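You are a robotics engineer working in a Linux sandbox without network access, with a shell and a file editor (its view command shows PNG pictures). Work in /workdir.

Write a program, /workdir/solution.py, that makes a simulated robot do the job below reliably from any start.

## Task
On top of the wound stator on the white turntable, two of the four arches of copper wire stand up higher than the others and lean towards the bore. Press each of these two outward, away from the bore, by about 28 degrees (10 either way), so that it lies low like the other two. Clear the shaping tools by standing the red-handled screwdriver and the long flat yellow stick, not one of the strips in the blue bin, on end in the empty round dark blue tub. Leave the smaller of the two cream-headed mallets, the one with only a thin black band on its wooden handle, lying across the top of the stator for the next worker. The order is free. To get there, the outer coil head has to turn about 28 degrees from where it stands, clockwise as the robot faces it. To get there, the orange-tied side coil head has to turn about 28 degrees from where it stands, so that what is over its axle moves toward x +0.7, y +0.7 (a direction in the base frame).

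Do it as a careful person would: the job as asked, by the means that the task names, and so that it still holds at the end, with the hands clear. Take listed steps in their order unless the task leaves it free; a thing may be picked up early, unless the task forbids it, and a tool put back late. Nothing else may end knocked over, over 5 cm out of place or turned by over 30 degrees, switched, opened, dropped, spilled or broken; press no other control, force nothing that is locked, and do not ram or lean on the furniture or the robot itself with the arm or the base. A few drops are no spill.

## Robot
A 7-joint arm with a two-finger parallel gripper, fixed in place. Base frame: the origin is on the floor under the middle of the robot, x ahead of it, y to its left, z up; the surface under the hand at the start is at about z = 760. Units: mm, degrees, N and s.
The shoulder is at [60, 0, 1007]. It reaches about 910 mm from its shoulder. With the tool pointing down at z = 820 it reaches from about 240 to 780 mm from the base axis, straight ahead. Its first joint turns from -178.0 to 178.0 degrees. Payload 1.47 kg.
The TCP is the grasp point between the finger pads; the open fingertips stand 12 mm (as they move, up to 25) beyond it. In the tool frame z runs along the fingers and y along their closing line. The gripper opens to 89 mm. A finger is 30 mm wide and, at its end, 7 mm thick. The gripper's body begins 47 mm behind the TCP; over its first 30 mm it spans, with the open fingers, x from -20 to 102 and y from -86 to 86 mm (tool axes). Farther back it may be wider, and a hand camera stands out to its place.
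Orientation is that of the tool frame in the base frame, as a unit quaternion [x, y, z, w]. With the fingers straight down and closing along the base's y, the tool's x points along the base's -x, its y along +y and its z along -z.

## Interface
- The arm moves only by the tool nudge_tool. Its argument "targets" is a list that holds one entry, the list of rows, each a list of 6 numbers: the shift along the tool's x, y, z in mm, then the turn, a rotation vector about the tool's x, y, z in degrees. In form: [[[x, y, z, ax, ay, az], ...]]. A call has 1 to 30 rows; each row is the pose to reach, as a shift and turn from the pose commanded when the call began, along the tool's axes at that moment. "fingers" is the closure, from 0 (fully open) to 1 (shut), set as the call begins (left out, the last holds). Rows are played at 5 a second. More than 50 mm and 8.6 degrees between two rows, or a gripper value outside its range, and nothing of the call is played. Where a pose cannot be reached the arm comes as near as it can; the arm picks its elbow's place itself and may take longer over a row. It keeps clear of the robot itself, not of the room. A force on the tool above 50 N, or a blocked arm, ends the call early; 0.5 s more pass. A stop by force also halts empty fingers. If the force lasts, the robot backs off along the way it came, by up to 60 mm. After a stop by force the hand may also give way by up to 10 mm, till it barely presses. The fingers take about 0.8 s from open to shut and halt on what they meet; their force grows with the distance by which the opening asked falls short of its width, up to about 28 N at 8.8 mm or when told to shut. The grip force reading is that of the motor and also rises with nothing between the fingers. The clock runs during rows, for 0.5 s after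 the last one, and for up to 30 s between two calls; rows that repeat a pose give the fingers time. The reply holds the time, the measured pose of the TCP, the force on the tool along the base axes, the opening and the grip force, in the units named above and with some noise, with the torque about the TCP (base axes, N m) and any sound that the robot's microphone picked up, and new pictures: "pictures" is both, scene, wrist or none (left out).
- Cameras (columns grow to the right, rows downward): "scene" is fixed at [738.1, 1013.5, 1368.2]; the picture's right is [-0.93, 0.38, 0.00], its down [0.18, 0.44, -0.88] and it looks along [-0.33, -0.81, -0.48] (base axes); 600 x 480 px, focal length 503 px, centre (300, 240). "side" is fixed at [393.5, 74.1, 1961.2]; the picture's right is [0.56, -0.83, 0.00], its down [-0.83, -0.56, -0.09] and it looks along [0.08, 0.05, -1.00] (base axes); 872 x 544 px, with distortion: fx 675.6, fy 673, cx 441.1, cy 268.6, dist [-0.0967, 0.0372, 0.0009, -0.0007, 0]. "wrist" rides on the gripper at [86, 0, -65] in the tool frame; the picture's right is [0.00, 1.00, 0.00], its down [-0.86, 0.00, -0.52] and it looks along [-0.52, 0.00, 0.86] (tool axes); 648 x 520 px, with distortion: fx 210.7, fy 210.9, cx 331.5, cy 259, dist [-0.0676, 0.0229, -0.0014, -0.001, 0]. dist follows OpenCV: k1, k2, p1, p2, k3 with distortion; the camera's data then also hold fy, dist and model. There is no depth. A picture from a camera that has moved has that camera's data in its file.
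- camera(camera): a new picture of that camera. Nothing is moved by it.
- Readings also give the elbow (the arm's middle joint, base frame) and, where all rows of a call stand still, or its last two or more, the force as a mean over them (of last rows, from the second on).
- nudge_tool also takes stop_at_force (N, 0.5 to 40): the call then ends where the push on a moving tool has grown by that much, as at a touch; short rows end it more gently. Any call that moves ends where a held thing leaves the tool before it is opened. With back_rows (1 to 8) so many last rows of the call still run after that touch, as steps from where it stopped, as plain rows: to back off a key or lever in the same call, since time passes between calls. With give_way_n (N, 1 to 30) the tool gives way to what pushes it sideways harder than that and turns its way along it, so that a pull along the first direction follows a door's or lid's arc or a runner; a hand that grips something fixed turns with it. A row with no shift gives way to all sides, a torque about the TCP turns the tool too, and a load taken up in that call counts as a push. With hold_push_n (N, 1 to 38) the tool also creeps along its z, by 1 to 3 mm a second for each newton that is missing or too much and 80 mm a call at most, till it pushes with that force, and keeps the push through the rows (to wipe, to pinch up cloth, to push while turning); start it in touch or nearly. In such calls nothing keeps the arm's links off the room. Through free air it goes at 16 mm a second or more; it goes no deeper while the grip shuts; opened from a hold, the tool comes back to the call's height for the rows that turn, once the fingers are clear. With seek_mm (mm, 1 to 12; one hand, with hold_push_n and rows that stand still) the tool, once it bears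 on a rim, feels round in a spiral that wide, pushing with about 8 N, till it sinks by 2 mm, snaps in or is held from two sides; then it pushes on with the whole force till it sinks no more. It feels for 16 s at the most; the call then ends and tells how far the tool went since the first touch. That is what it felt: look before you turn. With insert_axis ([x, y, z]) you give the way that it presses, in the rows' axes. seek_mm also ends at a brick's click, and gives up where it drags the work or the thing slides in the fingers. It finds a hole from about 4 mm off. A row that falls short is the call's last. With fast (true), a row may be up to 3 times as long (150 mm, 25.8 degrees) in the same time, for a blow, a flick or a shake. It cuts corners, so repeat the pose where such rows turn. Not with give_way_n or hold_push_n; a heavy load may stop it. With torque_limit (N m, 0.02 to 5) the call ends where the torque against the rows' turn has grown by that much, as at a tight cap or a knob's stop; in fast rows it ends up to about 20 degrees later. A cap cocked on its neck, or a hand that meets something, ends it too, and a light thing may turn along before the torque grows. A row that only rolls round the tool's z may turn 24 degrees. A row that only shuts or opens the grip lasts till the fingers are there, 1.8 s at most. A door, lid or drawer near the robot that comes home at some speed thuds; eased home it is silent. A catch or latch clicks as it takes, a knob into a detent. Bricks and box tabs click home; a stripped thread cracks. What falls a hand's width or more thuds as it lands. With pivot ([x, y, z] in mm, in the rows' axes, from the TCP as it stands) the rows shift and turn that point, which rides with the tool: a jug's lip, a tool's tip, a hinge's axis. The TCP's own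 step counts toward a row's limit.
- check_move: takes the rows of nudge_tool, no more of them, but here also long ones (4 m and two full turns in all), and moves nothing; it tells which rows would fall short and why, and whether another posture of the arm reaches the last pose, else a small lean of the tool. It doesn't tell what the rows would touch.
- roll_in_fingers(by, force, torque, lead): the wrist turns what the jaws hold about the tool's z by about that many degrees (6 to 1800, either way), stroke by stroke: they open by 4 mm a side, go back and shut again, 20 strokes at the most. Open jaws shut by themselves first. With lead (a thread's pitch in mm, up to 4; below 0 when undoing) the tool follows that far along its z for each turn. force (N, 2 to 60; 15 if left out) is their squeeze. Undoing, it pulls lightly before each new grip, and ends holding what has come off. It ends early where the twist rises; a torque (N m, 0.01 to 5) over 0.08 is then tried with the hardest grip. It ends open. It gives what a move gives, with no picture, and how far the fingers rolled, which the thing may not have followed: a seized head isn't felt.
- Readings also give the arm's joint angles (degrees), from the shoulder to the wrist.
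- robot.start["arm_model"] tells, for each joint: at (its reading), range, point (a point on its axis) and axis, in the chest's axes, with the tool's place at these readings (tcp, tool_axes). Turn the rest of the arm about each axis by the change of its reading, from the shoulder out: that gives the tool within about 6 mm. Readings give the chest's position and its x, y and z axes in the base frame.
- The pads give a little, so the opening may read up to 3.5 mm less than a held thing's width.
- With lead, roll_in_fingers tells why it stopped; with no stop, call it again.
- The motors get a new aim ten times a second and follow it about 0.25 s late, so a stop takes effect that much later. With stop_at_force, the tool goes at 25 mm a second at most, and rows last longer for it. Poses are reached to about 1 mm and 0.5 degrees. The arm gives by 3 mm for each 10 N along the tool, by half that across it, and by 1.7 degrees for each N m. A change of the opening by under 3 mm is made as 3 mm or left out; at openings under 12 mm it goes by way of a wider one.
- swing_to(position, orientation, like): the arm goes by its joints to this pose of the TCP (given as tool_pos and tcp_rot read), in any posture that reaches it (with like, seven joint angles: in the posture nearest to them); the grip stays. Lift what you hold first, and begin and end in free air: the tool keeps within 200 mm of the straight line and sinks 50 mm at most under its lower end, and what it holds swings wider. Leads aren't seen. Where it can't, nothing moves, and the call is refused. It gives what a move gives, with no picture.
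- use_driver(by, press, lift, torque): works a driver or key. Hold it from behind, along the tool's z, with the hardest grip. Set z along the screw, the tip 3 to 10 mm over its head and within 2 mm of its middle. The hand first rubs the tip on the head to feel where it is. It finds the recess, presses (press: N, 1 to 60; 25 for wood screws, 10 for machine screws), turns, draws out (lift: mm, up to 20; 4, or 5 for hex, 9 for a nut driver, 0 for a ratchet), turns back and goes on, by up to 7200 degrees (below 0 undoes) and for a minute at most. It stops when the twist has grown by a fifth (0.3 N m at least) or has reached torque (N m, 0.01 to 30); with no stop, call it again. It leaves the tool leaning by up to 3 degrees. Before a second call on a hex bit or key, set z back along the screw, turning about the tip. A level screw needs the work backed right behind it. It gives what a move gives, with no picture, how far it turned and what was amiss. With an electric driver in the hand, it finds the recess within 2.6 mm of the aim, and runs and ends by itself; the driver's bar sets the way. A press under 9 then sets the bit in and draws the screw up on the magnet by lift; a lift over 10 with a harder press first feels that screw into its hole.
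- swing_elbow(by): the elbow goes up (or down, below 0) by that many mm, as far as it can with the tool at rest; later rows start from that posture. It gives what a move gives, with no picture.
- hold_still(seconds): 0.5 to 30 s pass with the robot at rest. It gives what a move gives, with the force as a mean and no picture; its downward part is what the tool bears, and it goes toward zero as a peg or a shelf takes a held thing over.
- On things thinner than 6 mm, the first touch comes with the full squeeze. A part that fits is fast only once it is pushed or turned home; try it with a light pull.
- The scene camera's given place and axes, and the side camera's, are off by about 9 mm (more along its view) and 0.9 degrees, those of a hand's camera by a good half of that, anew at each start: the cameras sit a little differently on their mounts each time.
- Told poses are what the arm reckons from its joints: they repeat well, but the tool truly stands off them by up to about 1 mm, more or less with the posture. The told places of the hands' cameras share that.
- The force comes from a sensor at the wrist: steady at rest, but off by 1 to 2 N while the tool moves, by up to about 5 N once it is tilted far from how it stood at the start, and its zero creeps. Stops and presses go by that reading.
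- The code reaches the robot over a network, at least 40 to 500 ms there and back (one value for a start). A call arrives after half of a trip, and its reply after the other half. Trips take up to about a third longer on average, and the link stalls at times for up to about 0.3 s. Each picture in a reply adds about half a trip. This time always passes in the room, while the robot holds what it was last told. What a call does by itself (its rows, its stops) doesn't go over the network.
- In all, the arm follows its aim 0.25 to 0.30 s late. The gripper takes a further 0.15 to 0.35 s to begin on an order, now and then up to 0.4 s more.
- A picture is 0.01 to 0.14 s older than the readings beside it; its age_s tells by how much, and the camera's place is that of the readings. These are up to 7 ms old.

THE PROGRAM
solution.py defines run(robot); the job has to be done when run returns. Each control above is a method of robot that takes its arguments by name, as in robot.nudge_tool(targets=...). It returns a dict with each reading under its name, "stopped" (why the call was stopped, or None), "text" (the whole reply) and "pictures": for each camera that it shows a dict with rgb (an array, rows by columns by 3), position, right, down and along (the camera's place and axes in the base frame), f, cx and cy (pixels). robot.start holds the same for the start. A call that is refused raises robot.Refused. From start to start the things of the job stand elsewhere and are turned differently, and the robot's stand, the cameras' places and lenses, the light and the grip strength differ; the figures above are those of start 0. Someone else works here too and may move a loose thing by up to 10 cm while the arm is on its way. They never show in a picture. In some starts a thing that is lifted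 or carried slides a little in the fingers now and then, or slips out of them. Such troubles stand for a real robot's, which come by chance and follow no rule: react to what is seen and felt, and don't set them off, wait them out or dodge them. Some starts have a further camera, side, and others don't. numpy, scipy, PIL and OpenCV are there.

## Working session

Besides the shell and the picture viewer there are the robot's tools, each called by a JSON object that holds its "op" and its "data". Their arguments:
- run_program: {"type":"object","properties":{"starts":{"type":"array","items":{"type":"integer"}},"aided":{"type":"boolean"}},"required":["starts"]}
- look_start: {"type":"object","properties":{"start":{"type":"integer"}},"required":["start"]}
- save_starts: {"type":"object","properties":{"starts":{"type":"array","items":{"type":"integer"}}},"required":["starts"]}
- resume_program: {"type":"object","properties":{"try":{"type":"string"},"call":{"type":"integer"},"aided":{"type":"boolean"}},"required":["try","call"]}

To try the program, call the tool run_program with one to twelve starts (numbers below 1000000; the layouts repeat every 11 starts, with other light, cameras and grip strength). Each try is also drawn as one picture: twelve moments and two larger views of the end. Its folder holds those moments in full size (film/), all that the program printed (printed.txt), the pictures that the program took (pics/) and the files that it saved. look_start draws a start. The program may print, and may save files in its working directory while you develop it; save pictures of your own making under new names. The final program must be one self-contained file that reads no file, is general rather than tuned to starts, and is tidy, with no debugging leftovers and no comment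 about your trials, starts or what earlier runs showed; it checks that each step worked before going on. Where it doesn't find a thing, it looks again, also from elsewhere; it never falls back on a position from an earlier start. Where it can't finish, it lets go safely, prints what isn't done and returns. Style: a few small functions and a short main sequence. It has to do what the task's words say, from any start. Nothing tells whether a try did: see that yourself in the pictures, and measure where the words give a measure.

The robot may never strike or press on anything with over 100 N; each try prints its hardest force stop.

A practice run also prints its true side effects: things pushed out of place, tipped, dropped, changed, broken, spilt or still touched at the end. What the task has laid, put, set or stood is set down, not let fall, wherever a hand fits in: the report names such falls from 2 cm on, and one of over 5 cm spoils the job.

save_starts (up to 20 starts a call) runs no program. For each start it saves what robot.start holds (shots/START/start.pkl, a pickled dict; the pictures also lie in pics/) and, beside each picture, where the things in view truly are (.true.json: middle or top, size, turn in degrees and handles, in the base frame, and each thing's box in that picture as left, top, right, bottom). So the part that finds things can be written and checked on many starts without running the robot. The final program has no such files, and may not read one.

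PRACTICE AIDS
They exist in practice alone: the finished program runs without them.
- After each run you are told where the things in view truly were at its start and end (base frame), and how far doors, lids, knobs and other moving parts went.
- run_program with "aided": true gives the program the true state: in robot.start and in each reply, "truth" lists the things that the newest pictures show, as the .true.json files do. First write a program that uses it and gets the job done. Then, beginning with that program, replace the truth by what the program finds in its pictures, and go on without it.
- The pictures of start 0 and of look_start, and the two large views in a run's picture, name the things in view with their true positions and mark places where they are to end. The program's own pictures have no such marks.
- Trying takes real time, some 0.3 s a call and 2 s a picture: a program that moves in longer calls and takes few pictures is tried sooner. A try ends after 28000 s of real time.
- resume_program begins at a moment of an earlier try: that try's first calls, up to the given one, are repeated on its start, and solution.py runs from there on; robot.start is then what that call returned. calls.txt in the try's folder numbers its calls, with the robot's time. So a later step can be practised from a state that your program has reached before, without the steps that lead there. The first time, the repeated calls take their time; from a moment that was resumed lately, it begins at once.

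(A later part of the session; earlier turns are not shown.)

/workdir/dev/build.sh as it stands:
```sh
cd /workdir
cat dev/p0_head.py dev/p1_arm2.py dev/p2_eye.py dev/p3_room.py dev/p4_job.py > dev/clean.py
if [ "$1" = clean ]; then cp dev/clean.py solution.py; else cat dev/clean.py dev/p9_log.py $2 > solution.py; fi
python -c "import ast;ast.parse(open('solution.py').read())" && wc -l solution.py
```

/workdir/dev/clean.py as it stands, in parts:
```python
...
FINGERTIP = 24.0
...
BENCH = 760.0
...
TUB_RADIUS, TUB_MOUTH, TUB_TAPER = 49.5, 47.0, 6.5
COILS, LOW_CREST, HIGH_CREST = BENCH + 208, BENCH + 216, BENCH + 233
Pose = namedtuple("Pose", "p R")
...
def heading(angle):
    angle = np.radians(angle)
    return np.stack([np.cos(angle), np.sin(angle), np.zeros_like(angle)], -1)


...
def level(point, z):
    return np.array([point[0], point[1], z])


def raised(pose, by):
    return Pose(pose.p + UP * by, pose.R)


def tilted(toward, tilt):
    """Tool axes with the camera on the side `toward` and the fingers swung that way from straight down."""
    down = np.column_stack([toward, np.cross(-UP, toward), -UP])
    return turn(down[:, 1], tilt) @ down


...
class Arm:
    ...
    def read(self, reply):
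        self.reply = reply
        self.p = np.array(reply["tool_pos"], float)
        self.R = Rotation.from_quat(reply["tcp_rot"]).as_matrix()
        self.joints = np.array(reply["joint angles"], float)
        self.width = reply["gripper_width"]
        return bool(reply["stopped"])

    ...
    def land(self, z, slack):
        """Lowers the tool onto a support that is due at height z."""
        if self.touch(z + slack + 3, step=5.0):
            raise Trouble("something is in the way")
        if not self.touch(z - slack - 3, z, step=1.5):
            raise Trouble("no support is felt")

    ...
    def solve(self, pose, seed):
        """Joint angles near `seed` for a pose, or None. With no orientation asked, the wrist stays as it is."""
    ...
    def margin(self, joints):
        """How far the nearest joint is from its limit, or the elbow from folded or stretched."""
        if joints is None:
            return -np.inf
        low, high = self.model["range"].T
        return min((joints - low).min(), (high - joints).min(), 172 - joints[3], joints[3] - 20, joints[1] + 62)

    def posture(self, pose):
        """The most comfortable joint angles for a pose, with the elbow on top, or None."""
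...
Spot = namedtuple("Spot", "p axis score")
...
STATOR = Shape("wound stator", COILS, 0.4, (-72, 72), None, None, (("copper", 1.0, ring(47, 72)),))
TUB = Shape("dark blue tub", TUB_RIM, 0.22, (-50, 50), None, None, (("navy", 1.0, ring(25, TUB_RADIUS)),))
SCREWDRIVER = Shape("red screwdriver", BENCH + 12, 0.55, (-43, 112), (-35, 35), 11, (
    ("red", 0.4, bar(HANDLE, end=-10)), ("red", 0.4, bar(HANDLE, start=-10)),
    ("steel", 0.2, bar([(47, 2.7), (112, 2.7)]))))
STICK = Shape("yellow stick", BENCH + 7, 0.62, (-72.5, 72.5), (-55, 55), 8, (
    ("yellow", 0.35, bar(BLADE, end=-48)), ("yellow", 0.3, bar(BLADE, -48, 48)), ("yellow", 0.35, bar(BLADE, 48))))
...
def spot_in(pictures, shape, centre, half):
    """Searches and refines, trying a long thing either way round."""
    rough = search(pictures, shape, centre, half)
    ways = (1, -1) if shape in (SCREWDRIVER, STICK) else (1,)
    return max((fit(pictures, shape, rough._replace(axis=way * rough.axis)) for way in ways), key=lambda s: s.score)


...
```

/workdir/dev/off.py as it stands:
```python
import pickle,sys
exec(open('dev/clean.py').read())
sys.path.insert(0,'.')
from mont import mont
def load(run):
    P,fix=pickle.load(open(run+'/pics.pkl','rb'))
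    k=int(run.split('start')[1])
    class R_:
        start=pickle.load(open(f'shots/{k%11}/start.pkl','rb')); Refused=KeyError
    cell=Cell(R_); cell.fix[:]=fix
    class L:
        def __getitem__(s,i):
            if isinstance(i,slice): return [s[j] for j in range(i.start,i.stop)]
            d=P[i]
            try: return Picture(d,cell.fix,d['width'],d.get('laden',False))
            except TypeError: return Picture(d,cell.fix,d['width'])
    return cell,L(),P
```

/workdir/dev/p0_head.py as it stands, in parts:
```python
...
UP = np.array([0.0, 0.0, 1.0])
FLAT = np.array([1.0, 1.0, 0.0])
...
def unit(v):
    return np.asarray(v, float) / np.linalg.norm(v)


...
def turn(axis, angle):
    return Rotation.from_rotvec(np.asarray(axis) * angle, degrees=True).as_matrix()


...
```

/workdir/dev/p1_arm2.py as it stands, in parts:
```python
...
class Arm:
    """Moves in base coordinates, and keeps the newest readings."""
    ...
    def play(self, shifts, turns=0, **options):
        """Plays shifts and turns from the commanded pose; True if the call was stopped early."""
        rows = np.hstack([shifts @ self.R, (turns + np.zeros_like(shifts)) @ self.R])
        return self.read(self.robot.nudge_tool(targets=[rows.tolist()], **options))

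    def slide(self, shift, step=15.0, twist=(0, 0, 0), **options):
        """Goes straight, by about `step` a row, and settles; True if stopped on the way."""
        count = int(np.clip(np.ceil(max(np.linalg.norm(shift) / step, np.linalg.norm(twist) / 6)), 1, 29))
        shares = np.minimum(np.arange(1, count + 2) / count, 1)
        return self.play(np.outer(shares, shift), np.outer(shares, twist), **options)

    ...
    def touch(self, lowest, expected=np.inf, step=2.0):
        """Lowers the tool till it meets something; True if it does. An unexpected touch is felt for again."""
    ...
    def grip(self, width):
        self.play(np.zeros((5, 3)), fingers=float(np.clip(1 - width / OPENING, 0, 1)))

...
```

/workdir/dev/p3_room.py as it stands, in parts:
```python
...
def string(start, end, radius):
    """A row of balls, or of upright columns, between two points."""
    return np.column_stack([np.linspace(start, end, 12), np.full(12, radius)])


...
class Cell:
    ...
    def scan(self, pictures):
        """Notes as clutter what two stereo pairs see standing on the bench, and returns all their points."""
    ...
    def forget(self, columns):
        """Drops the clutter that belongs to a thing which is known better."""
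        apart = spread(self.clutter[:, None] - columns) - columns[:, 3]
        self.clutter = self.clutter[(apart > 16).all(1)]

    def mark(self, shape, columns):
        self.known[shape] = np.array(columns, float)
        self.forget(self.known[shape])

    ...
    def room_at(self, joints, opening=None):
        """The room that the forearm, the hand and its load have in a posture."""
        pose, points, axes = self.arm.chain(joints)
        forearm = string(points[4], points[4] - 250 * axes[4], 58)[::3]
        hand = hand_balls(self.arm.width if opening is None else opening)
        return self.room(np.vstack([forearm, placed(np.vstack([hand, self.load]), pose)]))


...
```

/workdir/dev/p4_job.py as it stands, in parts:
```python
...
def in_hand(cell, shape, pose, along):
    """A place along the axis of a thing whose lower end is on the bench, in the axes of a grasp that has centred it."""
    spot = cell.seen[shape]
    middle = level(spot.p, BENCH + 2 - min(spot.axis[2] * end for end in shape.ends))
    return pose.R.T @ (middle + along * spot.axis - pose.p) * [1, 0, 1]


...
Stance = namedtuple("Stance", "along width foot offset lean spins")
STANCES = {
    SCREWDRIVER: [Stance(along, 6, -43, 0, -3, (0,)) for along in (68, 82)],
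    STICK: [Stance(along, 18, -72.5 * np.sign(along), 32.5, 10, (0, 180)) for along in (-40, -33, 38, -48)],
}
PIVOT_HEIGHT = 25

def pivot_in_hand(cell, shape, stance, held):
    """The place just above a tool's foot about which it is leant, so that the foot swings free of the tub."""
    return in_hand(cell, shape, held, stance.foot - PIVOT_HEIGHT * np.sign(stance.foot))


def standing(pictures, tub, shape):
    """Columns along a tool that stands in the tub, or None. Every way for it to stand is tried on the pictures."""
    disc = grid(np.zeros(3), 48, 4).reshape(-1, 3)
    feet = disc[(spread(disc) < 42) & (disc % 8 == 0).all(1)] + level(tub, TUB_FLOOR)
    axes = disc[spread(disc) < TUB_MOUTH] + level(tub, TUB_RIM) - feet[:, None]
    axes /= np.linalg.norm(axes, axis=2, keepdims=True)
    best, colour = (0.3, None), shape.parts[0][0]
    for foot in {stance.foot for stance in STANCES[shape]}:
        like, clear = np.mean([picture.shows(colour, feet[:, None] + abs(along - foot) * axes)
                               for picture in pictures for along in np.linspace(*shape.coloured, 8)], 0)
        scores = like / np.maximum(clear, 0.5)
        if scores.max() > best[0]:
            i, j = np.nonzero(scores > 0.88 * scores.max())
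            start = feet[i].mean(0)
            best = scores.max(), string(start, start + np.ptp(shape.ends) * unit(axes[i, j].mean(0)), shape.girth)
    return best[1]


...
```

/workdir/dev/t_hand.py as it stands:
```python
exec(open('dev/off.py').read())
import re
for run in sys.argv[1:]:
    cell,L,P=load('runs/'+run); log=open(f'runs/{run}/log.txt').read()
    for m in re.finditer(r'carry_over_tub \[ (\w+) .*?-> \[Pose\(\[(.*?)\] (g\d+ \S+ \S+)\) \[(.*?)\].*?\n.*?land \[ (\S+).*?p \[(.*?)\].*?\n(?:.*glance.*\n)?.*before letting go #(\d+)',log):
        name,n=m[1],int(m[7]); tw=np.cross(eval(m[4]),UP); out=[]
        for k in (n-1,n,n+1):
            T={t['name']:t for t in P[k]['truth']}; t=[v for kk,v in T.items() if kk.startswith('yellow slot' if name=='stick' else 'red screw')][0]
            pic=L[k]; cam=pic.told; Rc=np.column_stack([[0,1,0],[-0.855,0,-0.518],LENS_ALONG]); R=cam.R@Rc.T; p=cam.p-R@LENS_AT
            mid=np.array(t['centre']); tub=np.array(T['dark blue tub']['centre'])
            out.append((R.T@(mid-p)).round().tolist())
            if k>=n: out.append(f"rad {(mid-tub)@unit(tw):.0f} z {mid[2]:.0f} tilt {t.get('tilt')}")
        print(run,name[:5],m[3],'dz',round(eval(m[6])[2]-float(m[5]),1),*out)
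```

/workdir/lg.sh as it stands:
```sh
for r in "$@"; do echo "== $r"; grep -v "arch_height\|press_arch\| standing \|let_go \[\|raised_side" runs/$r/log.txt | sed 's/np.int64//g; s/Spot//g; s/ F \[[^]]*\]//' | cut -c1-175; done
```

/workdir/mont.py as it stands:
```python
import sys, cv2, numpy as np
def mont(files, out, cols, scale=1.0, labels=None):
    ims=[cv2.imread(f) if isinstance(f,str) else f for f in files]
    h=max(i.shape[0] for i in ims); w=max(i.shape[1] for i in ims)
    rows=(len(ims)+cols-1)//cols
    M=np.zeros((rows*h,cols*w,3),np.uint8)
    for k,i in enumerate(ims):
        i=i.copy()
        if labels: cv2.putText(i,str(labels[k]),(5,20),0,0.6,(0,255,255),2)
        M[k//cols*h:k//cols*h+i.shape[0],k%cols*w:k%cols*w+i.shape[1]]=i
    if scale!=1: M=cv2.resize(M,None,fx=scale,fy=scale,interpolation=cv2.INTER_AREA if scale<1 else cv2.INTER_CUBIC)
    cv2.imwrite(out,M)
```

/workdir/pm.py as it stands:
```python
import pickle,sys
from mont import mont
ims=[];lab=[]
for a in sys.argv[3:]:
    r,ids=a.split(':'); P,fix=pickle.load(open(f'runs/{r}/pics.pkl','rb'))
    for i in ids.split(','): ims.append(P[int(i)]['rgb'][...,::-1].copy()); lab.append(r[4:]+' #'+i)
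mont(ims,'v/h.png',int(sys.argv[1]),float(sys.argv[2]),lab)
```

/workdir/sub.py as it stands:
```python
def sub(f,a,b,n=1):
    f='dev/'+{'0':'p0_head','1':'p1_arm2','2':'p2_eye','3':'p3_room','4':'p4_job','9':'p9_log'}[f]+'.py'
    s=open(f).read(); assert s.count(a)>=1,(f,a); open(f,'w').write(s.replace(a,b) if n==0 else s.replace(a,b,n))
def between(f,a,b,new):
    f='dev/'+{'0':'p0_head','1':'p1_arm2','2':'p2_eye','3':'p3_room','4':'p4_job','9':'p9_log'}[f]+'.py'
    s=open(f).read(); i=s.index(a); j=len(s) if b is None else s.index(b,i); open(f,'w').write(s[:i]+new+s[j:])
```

View /workdir/v/h.png

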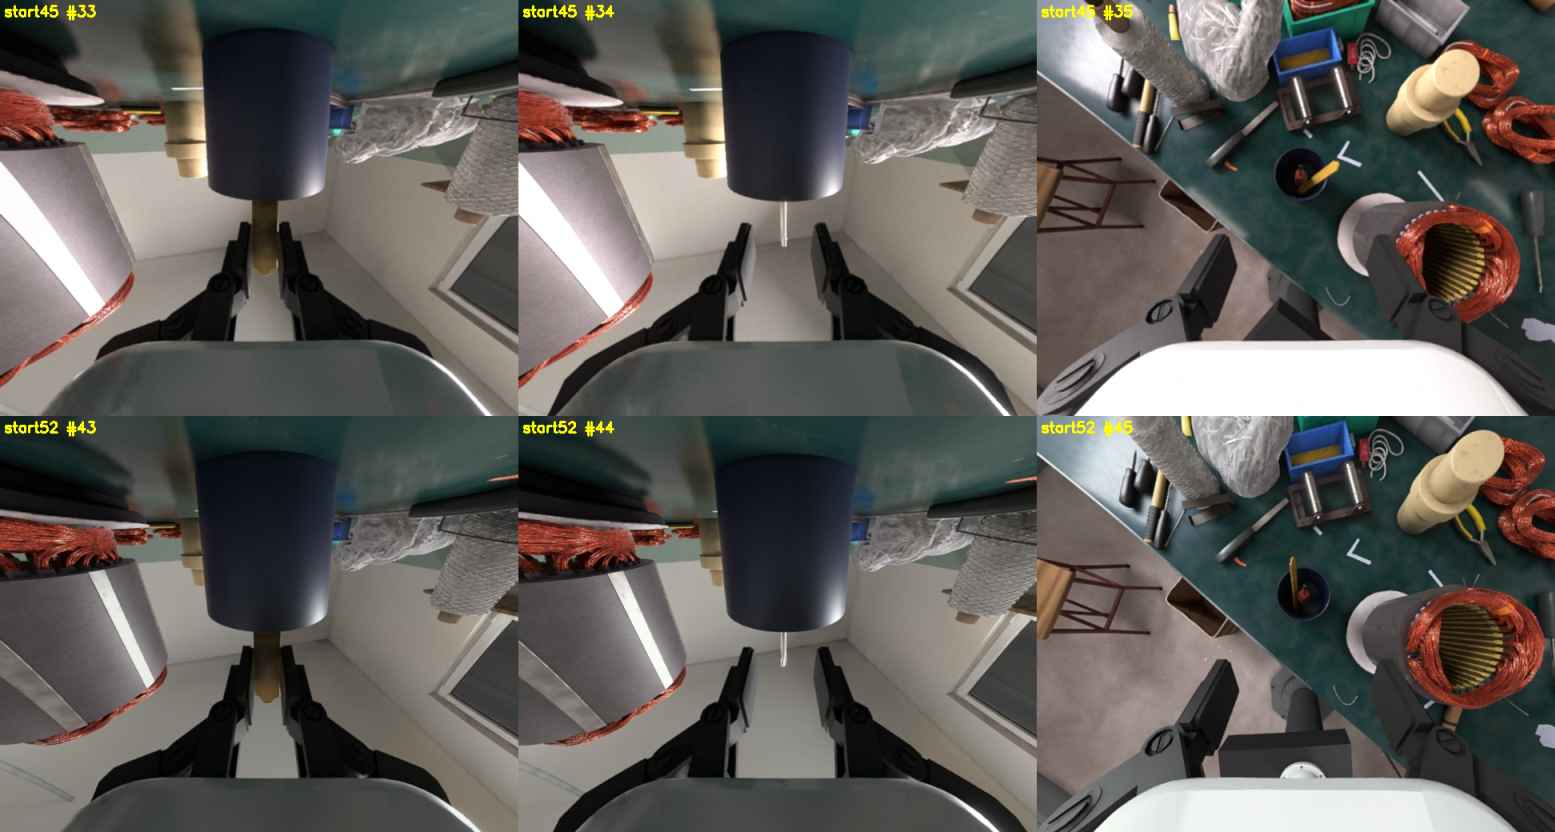

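```bash
cd /workdir; cat > dev/t_rel.py <<'E'
import pickle,sys,re
for run in sys.argv[1:]:
    P,fix=pickle.load(open(f'runs/{run}/pics.pkl','rb')); log=open(f'runs/{run}/log.txt').read()
    for m in re.finditer(r'carry_over_tub \[ stick.*?\n.*?(land.*?)\n(?:.*glance.*\n)?.*before letting go #(\d+)',log):
        n=int(m[2]); print(run,m[1][-70:])
        for k in (n-1,n,n+1,n+2):
            T={t['name']:t for t in P[k]['truth']}
            print('  ',k,[(T[x]['centre'],T[x].get('tilt')) for x in ('dark blue tub','yellow slot stick')])
E
python dev/t_rel.py 031_start45 031_start52 030_start38 026_start30; grep -n "^28[0-9]\|t=28\| 28[0-9]\.\| 27[5-9]\." runs/031_start45/calls.txt | head -20; python - <<'E'
import pickle
P,fix=pickle.load(open('/workdir/runs/031_start45/pics.pkl','rb'))
print([t for t in P[34]['truth'] if t['name'] in('dark blue tub','yellow slot stick') or t['name'].startswith('red sc')])
E
```

```text
031_start45 882.1 12] -> None | p [397.3, 360.2, 882.0] F [-0.3, -0.2, 1.4] w 18.9
   32 [([453.0, 377.0, 803.0], 0), ([403.0, 453.0, 994.0], 17)]
   33 [([452.0, 376.0, 803.0], 1), ([412.0, 364.0, 836.0], 98)]
   34 [([453.0, 377.0, 803.0], 0), ([459.0, 351.0, 819.0], 127)]
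   35 [([453.0, 377.0, 803.0], 0), ([459.0, 351.0, 819.0], 127)]
031_start52 [ 879.4 12] -> None | p [485.6, -5.6, 877.8] F [2.3, -0.7, 0.7] w 18.8
   42 [([535.0, -35.0, 803.0], 0), ([547.0, 55.0, 997.0], 20)]
   43 [([534.0, -34.0, 804.0], 1), ([497.0, -13.0, 836.0], 98)]
   44 [([535.0, -34.0, 803.0], 0), ([545.0, -19.0, 819.0], 106)]
   45 [([535.0, -34.0, 803.0], 0), ([545.0, -19.0, 819.0], 106)]
030_start38 75.7 12] -> None | p [389.4, 413.7, 875.0] F [-5.4, -2.4, -0.9] w 18.7
   56 [([443.0, 415.0, 803.0], 0), ([341.0, 428.0, 970.0], 25)]
   57 [([443.0, 415.0, 803.0], 0), ([401.0, 413.0, 836.0], 96)]
   58 [([443.0, 415.0, 803.0], 0), ([400.0, 419.0, 836.0], 97)]
   59 [([443.0, 415.0, 803.0], 0), ([429.0, 436.0, 818.0], 129)]
026_start30 [ 890.0 12] -> None | p [481.9, -4.4, 889.2] F [0.7, -0.2, 1.5] w 18.7
   32 [([535.0, -35.0, 803.0], 0), ([557.0, 57.0, 984.0], 7)]
   33 [([534.0, -35.0, 803.0], 0), ([498.0, -13.0, 837.0], 97)]
   34 [([534.0, -35.0, 803.0], 0), ([498.0, -13.0, 836.0], 97)]
   35 [([534.0, -35.0, 803.0], 0), ([498.0, -13.0, 836.0], 97)]
151:151 276.1 s nudge_tool
152:152 280.7 s nudge_tool
153:153 284.1 s nudge_tool
154:154 285.4 s nudge_tool
155:155 286.2 s nudge_tool
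156:156 288.2 s nudge_tool
[{'name': 'red screwdriver', 'centre': [451.0, 375.0, 841.0], 'size': [155.0, 24.0, 23.0], 'yaw': 17.0, 'tilt': 90, 'foot_top_z': [764.0, 919.0]}, {'name': 'dark blue tub', 'centre': [453.0, 377.0, 803.0], 'size': [100.0, 98.0, 85.0], 'yaw': -88.0, 'tilt': 0, 'foot_top_z': [760.0, 845.0]}, {'name': 'yellow slot stick', 'centre': [459.0, 351.0, 819.0], 'size': [145.0, 19.0, 3.0], 'yaw': -19.0, 'tilt': 127, 'foot_top_z': [761.0, 876.0]}]
```

```bash
cd /workdir; cat > dev/x4.py <<'E'

def run(robot):
    arm = Arm(robot)
    T = {}
    toward = -unit(arm.R[:, 2] * FLAT); hinge = np.cross(UP, toward)
    def look():
        arm.play(np.zeros((1, 3)), pictures="wrist")
        for t in arm.reply["truth"]: T[t["name"]] = t
        s, tub = T["yellow slot stick"], T["dark blue tub"]
        d = np.array(s["centre"]) - tub["centre"]
        return d @ toward, s["tilt"] - 90, np.array(s["centre"], float), d @ hinge
    arm.land(arm.p[2] - 110, 12)
    rad, tilt, mid, side = look()
    S = turn(hinge, tilt); rel = S.T @ arm.R, S.T @ (arm.p - mid)
    res = {}
    for offset, height, lean, lift in TRIALS:
        arm.slide(UP * 3)
        rad, tilt, mid, side = look()
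        foot = mid - 72.5 * (turn(hinge, tilt) @ UP)
        now = rad - 72.5 * np.sin(np.radians(tilt))
        p = foot + turn(hinge, -tilt) @ (arm.p - foot) + (offset - now) * toward - side * hinge
        arm.slide(p - arm.p, 3, -hinge * tilt)
        arm.touch(arm.p[2] - 12, arm.p[2] - 3, step=1.5)
        rad, tilt, mid, side = look()
        pivot = mid - (72.5 - height) * (turn(hinge, tilt) @ UP)
        arm.slide(UP * lift, twist=lean * hinge, pivot=(arm.R.T @ (pivot - arm.p)).tolist())
        a = look(); low = T["yellow slot stick"]["foot_top_z"][0]; tip = T["dark blue tub"]["tilt"]
        arm.grip(arm.width + 4)
        arm.grip(arm.width + 18)
        robot.hold_still(seconds=3)
        rad, tilt, mid, side = look()
        res.setdefault((offset, height, lean, lift), []).append(f"{a[0]:.0f}/{a[1]:.0f}/{low-764:.0f}{'T' if tip else ''}>{rad:.0f}/{tilt:.0f}/{side:.0f}")
        if not 3 < tilt < 24 or abs(side) > 7 or rad < 25: break
        S = turn(hinge, tilt)
        arm.slide(mid + S @ rel[1] - arm.p, 4, Rotation.from_matrix(S @ rel[0] @ arm.R.T).as_rotvec(degrees=True))
        arm.grip(0)
        if abs(arm.width - 18.5) > 2: break
    for k, v in res.items(): print(*k, *v)
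E
cat dev/p0_head.py dev/p1_arm2.py dev/x4.py > solution.py; echo "TRIALS = [(o, 40, 12, l) for _ in range(3) for o in (31, 28, 34) for l in (0.5, 1.5)]" >> solution.py; sed -n 148,156p runs/031_start45/calls.txt; grep -n "carry_over_tub \[ stick" runs/031_start45/log.txt | cut -c1-30
```

```text
148 271.7 s swing_to
149 273.2 s swing_to
150 274.7 s swing_to
151 276.1 s nudge_tool
152 280.7 s nudge_tool
153 284.1 s nudge_tool
154 285.4 s nudge_tool
155 286.2 s nudge_tool
156 288.2 s nudge_tool
40:276.1 carry_over_tub [ stic
```

{"op": "resume_program", "data": {"try": "031_start45", "call": 151, "aided": true}}

```text
start 45: the program ran to its end; ended at 323 s after 28 calls; force stops 0; side effects: none; picture: runs/032_start45/film.png
truly, at the start (base frame, mm): outer coil head middle [501.0, 118.0, 971.0], turned to -28.0 degrees (shut -30.0, open 14.0); orange-tied side coil head middle [494.0, 174.0, 973.0], turned to -28.0 degrees (shut -30.0, open 14.0); red screwdriver middle [311.0, 441.0, 769.0], turned -123.0 degrees; dark blue tub middle [453.0, 377.0, 803.0], turned -88.0 degrees; yellow slot stick middle [486.0, 537.0, 769.0], turned -85.0 degrees; small nylon mallet middle [521.0, -54.0, 774.0], turned -154.0 degrees; wound stator middle [468.0, 148.0, 872.0], turned -135.0 degrees; inner coil head middle [438.0, 182.0, 964.0], turned to -0.0 degrees (shut -30.0, open 36.0); untied side coil head middle [438.0, 118.0, 964.0], turned to -0.0 degrees (shut -30.0, open 14.0); orange tie scrap middle [372.0, 527.0, 760.0], its own corners [[367.0, 543.0, 760.0], [367.0, 528.0, 760.0], [377.0, 511.0, 760.0], [376.0, 543.0, 760.0]], 100% lying open; flat file middle [449.0, 551.0, 767.0], turned -7.0 degrees; tongs arm middle [421.0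, 656.0, 800.0], turned to -0.0 degrees (shut 0.0, open 17.0); cradle roller middle [589.0, 487.0, 792.0], turned to -0.0 degrees (shut 0.0, open 360.0); paper offcut middle [550.0, 436.0, 760.0], its own corners [[547.0, 448.0, 760.0], [545.0, 424.0, 760.0], [553.0, 424.0, 760.0], [555.0, 447.0, 760.0]], 100% lying open
truly, at the end (base frame, mm): outer coil head middle [513.0, 115.0, 961.0], turned to 1.8 degrees (shut -30.0, open 14.0); orange-tied side coil head middle [499.0, 185.0, 964.0], turned to -1.8 degrees (shut -30.0, open 14.0); red screwdriver middle [460.0, 379.0, 841.0], turned 1.0 degrees; dark blue tub middle [453.0, 377.0, 803.0], turned -88.0 degrees; yellow slot stick middle [419.0, 366.0, 830.0], turned -164.0 degrees; small nylon mallet middle [521.0, -54.0, 774.0], turned -154.0 degrees; wound stator middle [468.0, 147.0, 872.0], turned -129.0 degrees; inner coil head middle [436.0, 178.0, 964.0], turned to -0.1 degrees (shut -30.0, open 36.0); orange tie scrap middle [372.0, 527.0, 760.0], its own corners [[367.0, 543.0, 760.0], [367.0, 528.0, 760.0], [377.0, 511.0, 760.0], [376.0, 543.0, 760.0]], 100% lying open; paper offcut middle [550.0, 436.0, 760.0], its own corners [[547.0, 448.0, 760.0], [545.0, 424.0, 760.0], [553.0, 424.0, 760.0], [555.0, 447.0, 760.0]], 100% lying open; bent paper strip middle [572.0, 329.0, 760.0], its own corners [[551.0, 346.0, 760.0], [569.0, 289.0, 760.0], [577.0, 292.0, 760.0], [598.0, 352.0, 760.0]], 100% lying open; flat file middle [449.0, 551.0, 767.0], turned -7.0 degrees; turntable middle [470.0, 150.0, 776.0], turned to 5.8 degrees (shut 0.0, open 360.0); turntable base middle [470.0, 150.0, 765.0], turned -90.0 degrees; cradle roller middle [589.0, 487.0, 792.0], turned to -0.0 degrees (shut 0.0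, open 360.0); untied side coil head middle [442.0, 115.0, 964.0], turned to -0.2 degrees (shut -30.0, open 14.0)
truly, parts that move: outer coil head turns from -30 (shut) to 14 (open) degrees: -28 at the start, -28 to 1.8 on the way, 1.8 at the end; orange-tied side coil head turns from -30 (shut) to 14 (open) degrees: -28 at the start, -28 to -1.8 on the way, -1.8 at the end; inner coil head turns from -30 (shut) to 36 (open) degrees: -0 at the start, -0.1 to -0 on the way, -0.1 at the end; untied side coil head turns from -30 (shut) to 14 (open) degrees: -0 at the start, -0.2 to -0 on the way, -0.2 at the end; tongs arm turns from 0 (shut) to 17 (open) degrees: -0 at the start, -0 to -0 on the way, -0 at the end; cradle roller turns from 0 (shut) to 360 (open) degrees: -0 at the start, -0 to -0 on the way, -0 at the end; turntable turns from 0 (shut) to 360 (open) degrees: 0 at the start, -0.5 to 6 on the way, 5.8 at the end; long-nose pliers handle turns from 0 (shut) to 32 (open) degrees: 0 at the start, 0 to 0 on the way, 0 at the end
31 40 12 0.5 39/12/1>39/20/1
31 40 12 1.5 30/20/2>36/26/2
```

```bash
cd /workdir; python - <<'E'
s=open('dev/x4.py').read()
s=s.replace("""        arm.slide(UP * 3)
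        rad, tilt""","""        rimp = mid + 10 * (turn(hinge, tilt) @ UP)
        arm.slide(UP * (4 + tilt * tilt / 80) - 6 * toward, 2, -hinge * max(tilt - 6, 0), pivot=(arm.R.T @ (rimp - arm.p)).tolist())
        rad, tilt""")
s=s.replace("arm.touch(arm.p[2] - 12, arm.p[2] - 3, step=1.5)","arm.touch(arm.p[2] - 12, arm.p[2] - (T['yellow slot stick']['foot_top_z'][0] - 764), step=1.5)")
s=s.replace("if not 3 < tilt < 24","if not 3 < tilt < 29").replace("rad < 25","rad < 30")
s=s.replace("    for k, v in res","    print([t['centre'] for n, t in T.items() if n.startswith('red s')])\n    for k, v in res")
open('dev/x4.py','w').write(s)
E
cat dev/p0_head.py dev/p1_arm2.py dev/x4.py > solution.py; echo "TRIALS = [(o, h, lean, l) for _ in range(3) for l in (0.5, 1.5) for o, h, lean in ((31, 0, 7), (29, 0, 8), (31, 20, 9))]" >> solution.py
```

```text
(no output)
```

{"op": "resume_program", "data": {"try": "031_start45", "call": 151, "aided": true}}

```text
start 45: the program ran to its end; ended at 654 s after 237 calls; force stops 0; side effects: slot stick is still touched; picture: runs/033_start45/film.png
truly, at the start (base frame, mm): outer coil head middle [501.0, 118.0, 971.0], turned to -28.0 degrees (shut -30.0, open 14.0); orange-tied side coil head middle [494.0, 174.0, 973.0], turned to -28.0 degrees (shut -30.0, open 14.0); red screwdriver middle [311.0, 441.0, 769.0], turned -123.0 degrees; dark blue tub middle [453.0, 377.0, 803.0], turned -88.0 degrees; yellow slot stick middle [486.0, 537.0, 769.0], turned -85.0 degrees; small nylon mallet middle [521.0, -54.0, 774.0], turned -154.0 degrees; wound stator middle [468.0, 148.0, 872.0], turned -135.0 degrees; inner coil head middle [438.0, 182.0, 964.0], turned to -0.0 degrees (shut -30.0, open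 36.0); untied side coil head middle [438.0, 118.0, 964.0], turned to -0.0 degrees (shut -30.0, open 14.0); orange tie scrap middle [372.0, 527.0, 760.0], its own corners [[367.0, 543.0, 760.0], [367.0, 528.0, 760.0], [377.0, 511.0, 760.0], [376.0, 543.0, 760.0]], 100% lying open; flat file middle [449.0, 551.0, 767.0], turned -7.0 degrees; tongs arm middle [421.0, 656.0, 800.0], turned to -0.0 degrees (shut 0.0, open 17.0); cradle roller middle [589.0, 487.0, 792.0], turned to -0.0 degrees (shut 0.0, open 360.0); paper offcut middle [550.0, 436.0, 760.0], its own corners [[547.0, 448.0, 760.0], [545.0, 424.0, 760.0], [553.0, 424.0, 760.0], [555.0, 447.0, 760.0]], 100% lying open
truly, at the end (base frame, mm): outer coil head middle [513.0, 115.0, 961.0], turned to 1.8 degrees (shut -30.0, open 14.0); orange-tied side coil head middle [499.0, 185.0, 964.0], turned to -1.8 degrees (shut -30.0, open 14.0); red screwdriver middle [453.0, 376.0, 841.0], turned -3.0 degrees; dark blue tub middle [453.0, 377.0, 803.0], turned -88.0 degrees; yellow slot stick middle [413.0, 366.0, 836.0], turned -161.0 degrees; small nylon mallet middle [521.0, -54.0, 774.0], turned -154.0 degrees; wound stator middle [468.0, 147.0, 872.0], turned -129.0 degrees; inner coil head middle [436.0, 178.0, 964.0], turned to -0.1 degrees (shut -30.0, open 36.0); orange tie scrap middle [372.0, 527.0, 760.0], its own corners [[367.0, 543.0, 760.0], [367.0, 528.0, 760.0], [377.0, 511.0, 760.0], [376.0, 543.0, 760.0]], 100% lying open; paper offcut middle [550.0, 436.0, 760.0], its own corners [[547.0, 448.0, 760.0], [545.0, 424.0, 760.0], [553.0, 424.0, 760.0], [555.0, 447.0, 760.0]], 100% lying open; bent paper strip middle [572.0, 329.0, 760.0], its own corners [[551.0, 346.0, 760.0], [569.0, 289.0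, 760.0], [577.0, 292.0, 760.0], [598.0, 352.0, 760.0]], 100% lying open; flat file middle [449.0, 551.0, 767.0], turned -7.0 degrees; turntable middle [470.0, 150.0, 776.0], turned to 5.8 degrees (shut 0.0, open 360.0); turntable base middle [470.0, 150.0, 765.0], turned -90.0 degrees; cradle roller middle [589.0, 487.0, 792.0], turned to -0.0 degrees (shut 0.0, open 360.0); untied side coil head middle [442.0, 115.0, 964.0], turned to -0.2 degrees (shut -30.0, open 14.0)
truly, parts that move: outer coil head turns from -30 (shut) to 14 (open) degrees: -28 at the start, -28 to 1.8 on the way, 1.8 at the end; orange-tied side coil head turns from -30 (shut) to 14 (open) degrees: -28 at the start, -28 to -1.8 on the way, -1.8 at the end; inner coil head turns from -30 (shut) to 36 (open) degrees: -0 at the start, -0.1 to -0 on the way, -0.1 at the end; untied side coil head turns from -30 (shut) to 14 (open) degrees: -0 at the start, -0.2 to -0 on the way, -0.2 at the end; tongs arm turns from 0 (shut) to 17 (open) degrees: -0 at the start, -0 to -0 on the way, -0 at the end; cradle roller turns from 0 (shut) to 360 (open) degrees: -0 at the start, -0 to -0 on the way, -0 at the end; turntable turns from 0 (shut) to 360 (open) degrees: 5.8 at the start, 5.8 to 5.8 on the way, 5.8 at the end
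[[453.0, 376.0, 841.0]]
31 0 7 0.5 41/7/0>42/8/-1 39/7/0>38/20/0 40/7/0>41/8/0
29 0 8 0.5 38/8/0>41/11/0 38/8/0>41/11/0 38/8/0>41/11/0
31 20 9 0.5 39/8/0>41/10/0 40/8/1>42/10/1 39/9/1>41/10/-1
31 0 7 1.5 41/6/1>42/6/-0 40/7/1>41/8/0 39/6/1>43/7/1
29 0 8 1.5 39/8/1>41/9/0 40/8/1>41/9/0 39/7/1>41/8/0
31 20 9 1.5 41/9/2>42/8/1 39/9/2>41/9/0 39/9/2>41/9/0
```

```bash
cd /workdir; python dev/t_hand.py 029_start35 029_start36 029_start37 029_start38 029_start39 029_start40 029_start42 029_start43 025_start22 025_start25 025_start27 025_start29| grep stick; cat dev/t_tub.py; python dev/t_tub.py 029_start35 029_start36 029_start37 029_start39 029_start40 029_start42 031_start45 031_start52 2>&1 | tail -30
```

```text
029_start35 stick g75 az30 camz-1.0 dz -1.9 [37.0, -1.0, 35.0] [37.0, -1.0, 36.0] rad 39 z 836 tilt 96 [38.0, 0.0, 33.0] rad 42 z 836 tilt 98
029_start36 stick g94 az-60 camz1.0 dz -2.4 [-39.0, -0.0, 15.0] [-38.0, -2.0, 16.0] rad 40 z 836 tilt 95 [-37.0, -2.0, 14.0] rad 43 z 836 tilt 96
029_start37 stick g86 az-15 camz-1.0 dz -1.5 [38.0, 1.0, 25.0] [37.0, -0.0, 27.0] rad 41 z 836 tilt 97 [37.0, 0.0, 24.0] rad 43 z 836 tilt 98
029_start38 stick g98 az-15 camz1.0 dz -6.7 [-38.0, 0.0, 18.0] [-34.0, 0.0, 20.0] rad 35 z 837 tilt 101 [-42.0, 1.0, 18.0] rad 34 z 828 tilt 118
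029_start39 stick g89 az-105 camz1.0 dz -0.7 [-40.0, 1.0, 27.0] [-40.0, 0.0, 26.0] rad 38 z 837 tilt 100 [-42.0, -1.0, 23.0] rad 41 z 835 tilt 102
029_start40 stick g94 az-45 camz1.0 dz -0.9 [-40.0, 0.0, 16.0] [-39.0, -0.0, 16.0] rad 42 z 836 tilt 95 [-40.0, -0.0, 16.0] rad 43 z 836 tilt 96
029_start42 stick g95 az-60 camz1.0 dz -0.8 [-40.0, 0.0, 16.0] [-40.0, 1.0, 17.0] rad 40 z 836 tilt 96 [-39.0, 1.0, 16.0] rad 42 z 836 tilt 98
029_start43 stick g95 az-45 camz1.0 dz 0.2 [-39.0, -0.0, 17.0] [-41.0, -1.0, 16.0] rad 42 z 836 tilt 95 [-41.0, -1.0, 16.0] rad 43 z 836 tilt 96
025_start22 stick g76 az15 camz-1.0 dz -1.8 [37.0, -0.0, 37.0] [36.0, 1.0, 36.0] rad 42 z 837 tilt 100 [41.0, -0.0, 42.0] rad 38 z 832 tilt 111
025_start25 stick g97 az-60 camz1.0 dz 0.6 [-41.0, -0.0, 17.0] [-41.0, -0.0, 17.0] rad 41 z 837 tilt 99 [-42.0, -1.0, 15.0] rad 42 z 836 tilt 98
025_start27 stick g96 az-15 camz1.0 dz -0.6 [-39.0, -0.0, 16.0] [-40.0, -1.0, 16.0] rad 42 z 837 tilt 97 [-41.0, -1.0, 16.0] rad 42 z 836 tilt 97
025_start29 stick g85 az-15 camz1.0 dz -0.5 [-41.0, 0.0, 25.0] [-41.0, 0.0, 26.0] rad 43 z 837 tilt 98 [-43.0, 1.0, 26.0] rad 42 z 835 tilt 100
import re,sys,pickle,numpy as np
for run in sys.argv[1:]:
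    P,fix=pickle.load(open(f'runs/{run}/pics.pkl','rb')); out=[]
    for m in re.finditer(r'spot_in \[\[#(\d+) #\d+ #(\d+)\] tub .*?-> Spot\(\[(.*?)\].* s (\S+)\)',open(f'runs/{run}/log.txt').read()):
        t=[t for t in P[int(m[2])]['truth'] if t['name']=='dark blue tub'][0]
        e=np.array(eval(m[3]))[:2]-t['centre'][:2]; out.append(f"#{m[1]}({e[0]:.1f},{e[1]:.1f}){m[4]}")
    print(run,fix.round(1),*out[:7])
029_start35 [ 0.7  2.9  3.4  0.2 -0.1  0.4] #12(1.4,0.2)0.67 #22(1.4,0.0)0.65 #25(1.4,0.1)0.66 #35(1.2,0.0)0.59
029_start36 [-0.6 -0.6 -1.4  0.5  0.8 -0.2] #12(0.4,-1.2)0.65 #22(0.0,-1.3)0.64 #32(0.2,-0.7)0.64 #35(0.4,-0.5)0.64 #45(0.4,-0.5)0.56
029_start37 [ 2.2 -1.5  6.3  0.2  0.4 -0. ] #12(-0.2,0.1)0.68 #22(-0.2,0.4)0.61 #25(-0.2,0.0)0.61 #35(-0.3,0.2)0.55
029_start39 [-2.  -4.7  7.6 -0.4 -0.1  0.3] #12(-1.0,0.5)0.68 #22(-1.0,0.5)0.71 #25(-1.0,0.6)0.71 #35(-1.1,0.4)0.63
029_start40 [ 2.7 -2.5  0.   0.1  0.3  0.1] #12(0.6,-1.2)0.65 #22(0.5,-1.1)0.64 #25(0.7,-1.0)0.64 #35(0.6,-0.5)0.57
029_start42 [ 1.6 -0.3  2.5  0.   0.  -0.4] #12(0.9,-0.2)0.66 #22(0.8,-0.4)0.63 #25(1.2,-0.2)0.63 #35(1.1,-0.3)0.54
031_start45 [ 0.4  5.9  1.5 -0.4  0.3 -0. ] #12(-0.4,-2.0)0.70 #22(0.1,-2.3)0.61 #25(-0.3,-1.9)0.62 #35(-0.3,-1.6)0.49
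031_start52 [ 0.7  2.2  2.4  0.2 -0.6  0.3] #12(-1.0,0.4)0.70 #22(-0.8,0.6)0.68 #25(-1.0,0.4)0.70 #35(-0.9,0.6)0.69 #45(-0.3,0.5)0.61
```

```bash
cd /workdir; python - <<'E'
from sub import sub, between
sub('4','32.5, 10, (0, 180)','29.5, 8, (0, 180)')
between('4','PIVOT_HEIGHT = 25','def standing(','\n\n')
s=open('dev/p4_job.py').read()
print(s[s.index('STANCES = {'):s.index('def standing(')+30])
E
cat sub.py; sh lg.sh 031_start47 | sed -n 1,60p | cut -c1-160; cat dev/t_38.py dev/off.py
```

```text
STANCES = {
    SCREWDRIVER: [Stance(along, 6, -43, 0, -3, (0,)) for along in (68, 82)],
    STICK: [Stance(along, 18, -72.5 * np.sign(along), 29.5, 8, (0, 180)) for along in (-40, -33, 38, -48)],
}


def standing(pictures, tub, sh
def sub(f,a,b,n=1):
    f='dev/'+{'0':'p0_head','1':'p1_arm2','2':'p2_eye','3':'p3_room','4':'p4_job','9':'p9_log'}[f]+'.py'
    s=open(f).read(); assert s.count(a)>=1,(f,a); open(f,'w').write(s.replace(a,b) if n==0 else s.replace(a,b,n))
def between(f,a,b,new):
    f='dev/'+{'0':'p0_head','1':'p1_arm2','2':'p2_eye','3':'p3_room','4':'p4_job','9':'p9_log'}[f]+'.py'
    s=open(f).read(); i=s.index(a); j=len(s) if b is None else s.index(b,i); open(f,'w').write(s[:i]+new+s[j:])
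== 031_start47
20.4 spot_in [[#4 #5 #6] stator [506.0, -226.0, 968.0] 130] -> ([505.0, -228.4, 968.0] yaw 0 sl 0.0 s 0.73) 
36.1   refused swing, glided Pose([425, -192, 1095] g51 az-24 camz0.8) [-21.3, -46.4, -7.7, 158.0, -5.5, 17.0, -0.9]
38.9 spot_in [[#7 #8 #9 #10 #11] stator [505.0, -228.4, 968.0] 40] -> ([506.0, -228.2, 968.0] yaw 0 sl 0.0 s 0.70) 
124.2 press_coil_heads [] -> None | p [556.4, -239.3, 1042.2] w 0.0
134.6 spot_in [[#12 #13 #14] tub [628.0, -52.0, 845.0] 130] -> ([628.8, -50.5, 845.0] yaw 0 sl 0.0 s 0.67) 
134.6 tools_in_tub [] -> [] 
148.7 spot_in [[#15 #16 #17] screwdriver [594.0, 66.0, 772.0] 130] -> ([592.6, 66.8, 771.5] yaw -119 sl -3.1 s 0.94) 
148.7 plan_standing [ screwdriver] -> None 
148.7 plan_standing [ screwdriver] -> [foot-43 Grasp(68 1 0 [8, 38, 0, 94, 0, 48, -8])] 
158.6   glance [#18] ([593.3, 69.3, 771.5] yaw -119 sl -3.1 s 0.78) off 2.6
162.6 !! land [ 785.0 4] Trouble('something is in the way') | p [592.8, 66.7, 803.9] w 38.1 
162.6 !! pick_up [ screwdriver Grasp(0 1 0 [7, 27, 0, 113, 0, 40, 126])] Trouble('something is in the way') | p [592.8, 66.7, 803.9] w 38.1 
162.6 !! turn_round [ screwdriver] Trouble('something is in the way') | p [592.8, 66.7, 803.9] w 38.1 
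162.6 !! stand_tool [ screwdriver] Trouble('something is in the way') | p [592.8, 66.7, 803.9] w 38.1 
167.6   after letting go #19
170.0 put_down [ None] -> None | p [592.7, 66.8, 913.9] w 60.0
182.4 spot_in [[#20 #21 #22] tub [628.8, -50.5, 845.0] 130] -> ([688.9, 3.3, 845.0] yaw 0 sl 0.0 s 0.62) 
182.4 tools_in_tub [] -> [] 
192.2 spot_in [[#23 #24 #25] screwdriver [592.5, 66.9, 773.5] 130] -> ([592.5, 66.5, 773.5] yaw -119 sl -4.4 s 0.95) 
192.2 plan_standing [ screwdriver] -> [foot-43 Grasp(68 1 -10 [-2, 19, 0, 126, 17, 31, 103])] 
201.5   glance [#26] ([583.5, 72.1, 773.5] yaw -112 sl -4.4 s 0.61) off 10.6
201.5 !! pick_up [ screwdriver Grasp(68 1 -10 [-2, 19, 0, 126, 17, 31, 103])] Trouble('the red screwdriver has been moved') | p [558.3, 4.4, 847.0] w 19.5 
201.5 !! stand_tool [ screwdriver] Trouble('the red screwdriver has been moved') | p [558.3, 4.4, 847.0] w 19.5 
206.2   after letting go #27
208.6 put_down [ None] -> None | p [558.2, 3.9, 957.4] w 41.7
219.9 spot_in [[#28 #29 #30] tub [688.9, 3.3, 845.0] 130] -> ([688.8, 2.8, 845.0] yaw 0 sl 0.0 s 0.65) 
219.9 tools_in_tub [] -> [] 
228.5 spot_in [[#31 #32 #33] screwdriver [592.5, 66.5, 773.5] 130] -> ([592.8, 66.9, 773.6] yaw -119 sl -3.5 s 0.95) 
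228.5 plan_standing [ screwdriver] -> [foot-43 Grasp(68 -1 -10 [-2, 19, 0, 126, 17, 31, -77])] 
236.3   glance [#34] ([592.9, 66.7, 773.6] yaw -119 sl -3.5 s 0.94) off 0.2
241.6 land [ 787.2 4] -> None | p [558.8, 4.8, 787.3] w 20.4
247.5 pick_up [ screwdriver Grasp(68 -1 -10 [-2, 19, 0, 126, 17, 31, -77])] -> Pose([559, 5, 788] g10 az61 camz0.2) | p [559.0, 4.3, 853.1] w 6.3
250.6   glance [#35] ([688.9, 2.4, 845.0] yaw 0 sl 0.0 s 0.76) off 0.3
259.9 carry_over_tub [ screwdriver foot-43 Pose([559, 5, 788] g10 az61 camz0.2)] -> [Pose([666, -3, 876] g84 az15 camz-1.0) [0.3, -1.0, 0.0]] | p [665.9, -4.2, 
267.7 land [ 875.9 12] -> None | p [666.7, -3.6, 876.8] w 6.3
269.5   before letting go #36 [-5.7, 22.3, -1.4, 130.5, 153.6, 56.6, 12.3] room 20
274.4   after letting go #37
291.3 spot_in [[#38 #39 #40] tub [688.8, 2.8, 845.0] 130] -> ([688.4, 2.3, 845.0] yaw 0 sl 0.0 s 0.67) 
291.3 tools_in_tub [] -> [screwdriver] 
291.3 stand_tool [ screwdriver] -> None | p [668.7, -42.5, 1059.6] w 88.5
299.4 spot_in [[#41 #42 #43] tub [688.4, 2.3, 845.0] 130] -> ([688.4, 2.4, 845.0] yaw 0 sl 0.0 s 0.67) 
299.4 tools_in_tub [] -> [screwdriver] 
310.6 spot_in [[#44 #45 #46] stick [797.5, 37.5, 767.0] 130] -> ([796.6, 38.1, 768.7] yaw 49 sl -1.3 s 0.82) 
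310.6 plan_standing [ stick] -> None 
310.6 !! turn_round [ stick] Trouble('the hand has no room to take the yellow stick') | p [670.3, -13.3, 1059.9] w 88.5 
310.6 !! stand_tool [ stick] Trouble('the hand has no room to take the yellow stick') | p [670.3, -13.3, 1059.9] w 88.5 
318.0   after letting go #47
319.1 put_down [ None] -> None | p [670.0, -13.9, 1059.7] w 88.5
325.9 spot_in [[#48 #49 #50] tub [688.4, 2.4, 845.0] 130] -> ([688.6, 2.6, 845.0] yaw 0 sl 0.0 s 0.68) 
325.9 tools_in_tub [] -> [screwdriver] 
335.7 spot_in [[#51 #52 #53] stick [796.6, 38.1, 768.7] 130] -> ([796.6, 38.1, 768.6] yaw 49 sl -0.4 s 0.82) 
335.7 plan_standing [ stick] -> None 
335.7 !! turn_round [ stick] Trouble('the hand has no room to take the yellow stick') | p [670.4, -12.6, 1059.6] w 88.5 
335.7 !! stand_tool [ stick] Trouble('the hand has no room to take the yellow stick') | p [670.4, -12.6, 1059.6] w 88.5 
343.3   after letting go #54
344.3 put_down [ None] -> None | p [670.4, -12.6, 1059.5] w 88.5
350.4 spot_in [[#55 #56 #57] tub [688.6, 2.6, 845.0] 130] -> ([688.7, 2.6, 845.0] yaw 0 sl 0.0 s 0.66) 
350.4 tools_in_tub [] -> [screwdriver] 
358.3 spot_in [[#58 #59 #60] stick [796.6, 38.1, 768.6] 130] -> ([796.8, 38.7, 769.9] yaw 48 sl -3.8 s 0.82) 
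exec(open('dev/off.py').read())
import re
for run in sys.argv[1:]:
    cell,L,P=load('runs/'+run); log=open(f'runs/{run}/log.txt').read()
    m=re.search(r'spot_in \[\[#(\d+) #\d+ #\d+\] stick .*? 130\] -> Spot\((\[.*?\]) yaw (\S+) sl (\S+) s',log); n=int(m[1])
    sl=np.radians(float(m[4])); spot=cell.seen[STICK]=Spot(np.array(eval(m[2])),heading(float(m[3]))*np.cos(sl)+UP*np.sin(sl),1)
    cell.scan(L[n-3:n]); cell.scan(L[n:n+3]); cell.forget(string(*(spot.p + np.outer(STICK.ends, spot.axis)), 11))
    out=[]
    for along in (-40,38,45):
        G=sorted(grasps(cell,STICK,along,18,-np.sign(along)*np.array([0,10,20,30])),key=lambda o:-o[0])[:2]
        out.append(f"{along}: "+' '.join(f"{s:.0f}(r{cell.room_at(g.joints,32):.0f} {g.keys[1][1]},{g.keys[1][2]})" for s,g in G))
    print(run,' | '.join(out))
import pickle,sys
exec(open('dev/clean.py').read())
sys.path.insert(0,'.')
from mont import mont
def load(run):
    P,fix=pickle.load(open(run+'/pics.pkl','rb'))
    k=int(run.split('start')[1])
    class R_:
        start=pickle.load(open(f'shots/{k%11}/start.pkl','rb')); Refused=KeyError
    cell=Cell(R_); cell.fix[:]=fix
    class L:
        def __getitem__(s,i):
            if isinstance(i,slice): return [s[j] for j in range(i.start,i.stop)]
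            d=P[i]
            try: return Picture(d,cell.fix,d['width'],d.get('laden',False))
            except TypeError: return Picture(d,cell.fix,d['width'])
    return cell,L(),P
```

```bash
cd /workdir; python - <<'E'
from sub import sub, between
sub('4','''    pivot = pivot_in_hand(cell, shape, stance, held)
    axis = unit(in_hand(cell, shape, held, stance.along) - pivot)''','''    foot = in_hand(cell, shape, held, stance.foot)
    axis = unit(in_hand(cell, shape, held, stance.along) - foot)''')
sub('4','string(pivot, pivot + 115 * axis, shape.girth)','string(foot, foot + 140 * axis, shape.girth)')
sub('4','TUB_FLOOR + PIVOT_HEIGHT)','TUB_FLOOR)')
sub('4','Pose(place - R @ pivot, R)','Pose(place - R @ foot, R)')
sub('4','arm.slide(np.zeros(3), twist=stance.lean * hinge, pivot=pivot_in_hand(cell, shape, stance, held).tolist())','arm.slide(UP, twist=stance.lean * hinge, pivot=in_hand(cell, shape, held, stance.foot).tolist())')
sub('4','''# The screwdriver stands on its handle in the middle, where it keeps the stick's foot from sliding across the tub;
# its lean only makes up for the handle's sag in the fingers.''','''# The screwdriver stands on its handle in the middle, where it keeps the stick's foot from sliding across the tub;
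# its lean only makes up for the handle's sag in the fingers. The stick stops just short of the light tub's rim.''')
E
sh dev/build.sh; cat > dev/t_47.py <<'E'
exec(open('dev/off.py').read())
cell,L,P=load('runs/031_start47')
cell.seen[STATOR]=Spot(np.array([506,-228.,968]),heading(0),1); c=cell.seen[STATOR].p
cell.mark(STATOR, [[*level(c, HIGH_CREST), 83], [*level(c, BENCH + 24), 102]])
tub=np.array([688.4,2.4,845]); cell.seen[TUB]=Spot(tub,heading(0),1); cell.mark(TUB,[[*tub,TUB_RADIUS]])
cell.mark(SCREWDRIVER, standing(L[41:44],tub,SCREWDRIVER))
spot=cell.seen[STICK]=spot_in(L[44:47],STICK,np.array([797,38,767.]),130); print(spot)
cell.scan(L[41:44]); cell.scan(L[44:47]); cell.forget(string(*(spot.p + np.outer(STICK.ends, spot.axis)), 11))
arm=cell.arm
for along in (-48,-40,-20,0,20,38):
  for side in (1,-1):
    out=[]
    for tilt in (-30,-20,-10,0,10,20,30,40):
        point, toward = spot.p + along * spot.axis, unit(spot.axis * FLAT)
        R = tilted(side * toward, side * tilt)
        z = BENCH + (FINGERTIP + 1) * -R[2, 2] + 15 * abs(R[2, 0])
        pose = Pose(point + R[:, 2] * (z - point[2]) / R[2, 2], R)
        j=arm.posture(pose)
        out.append('   --   ' if j is None else f"{cell.room_at(j,32):3.0f}/m{arm.margin(arm.solve(raised(pose,60),j)):3.0f}")
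    print(f'{along:4} {side:2}',*out)
E
python dev/t_47.py; python pm.py 2 1.0 031_start47:44,46
```

```text
1063 solution.py
Spot(p=array([796.5725507 ,  38.10016489, 769.00542781]), axis=array([ 0.65709428,  0.75339585, -0.02493579]), score=np.float64(0.8195731606116812))
 -48  1    --       --       --    -13/m 27 -24/m 46 -24/m 57 -27/m 64 -32/m 69
 -48 -1    --       --       --    -18/m 27 -24/m 46 -24/m 57 -28/m 64 -35/m 69
 -40  1    --       --       --     -6/m 23 -16/m 43 -24/m 55 -27/m 63 -32/m 68
 -40 -1    --       --       --    -13/m 23 -20/m 43 -24/m 55 -28/m 63 -35/m 68
 -20  1    --       --       --     12/m-inf  -1/m 36 -13/m 50 -24/m 59 -31/m 65
 -20 -1    --       --       --      3/m-inf  -8/m 36 -20/m 50 -28/m 59 -35/m 65
   0  1    --       --       --       --     12/m 27  -1/m 45 -13/m 55 -24/m 61
   0 -1    --       --       --       --     -9/m 27  -7/m 45 -17/m 55 -28/m 61
  20  1    --       --       --       --     12/m  9   4/m 38 -11/m 50 -17/m 58
  20 -1    --       --       --       --    -10/m  9 -12/m 38 -10/m 50 -12/m 58
  38  1    --       --       --       --       --      7/m 31  -5/m 46 -14/m 54
  38 -1    --       --       --       --       --    -11/m 31 -12/m 46 -12/m 54
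```

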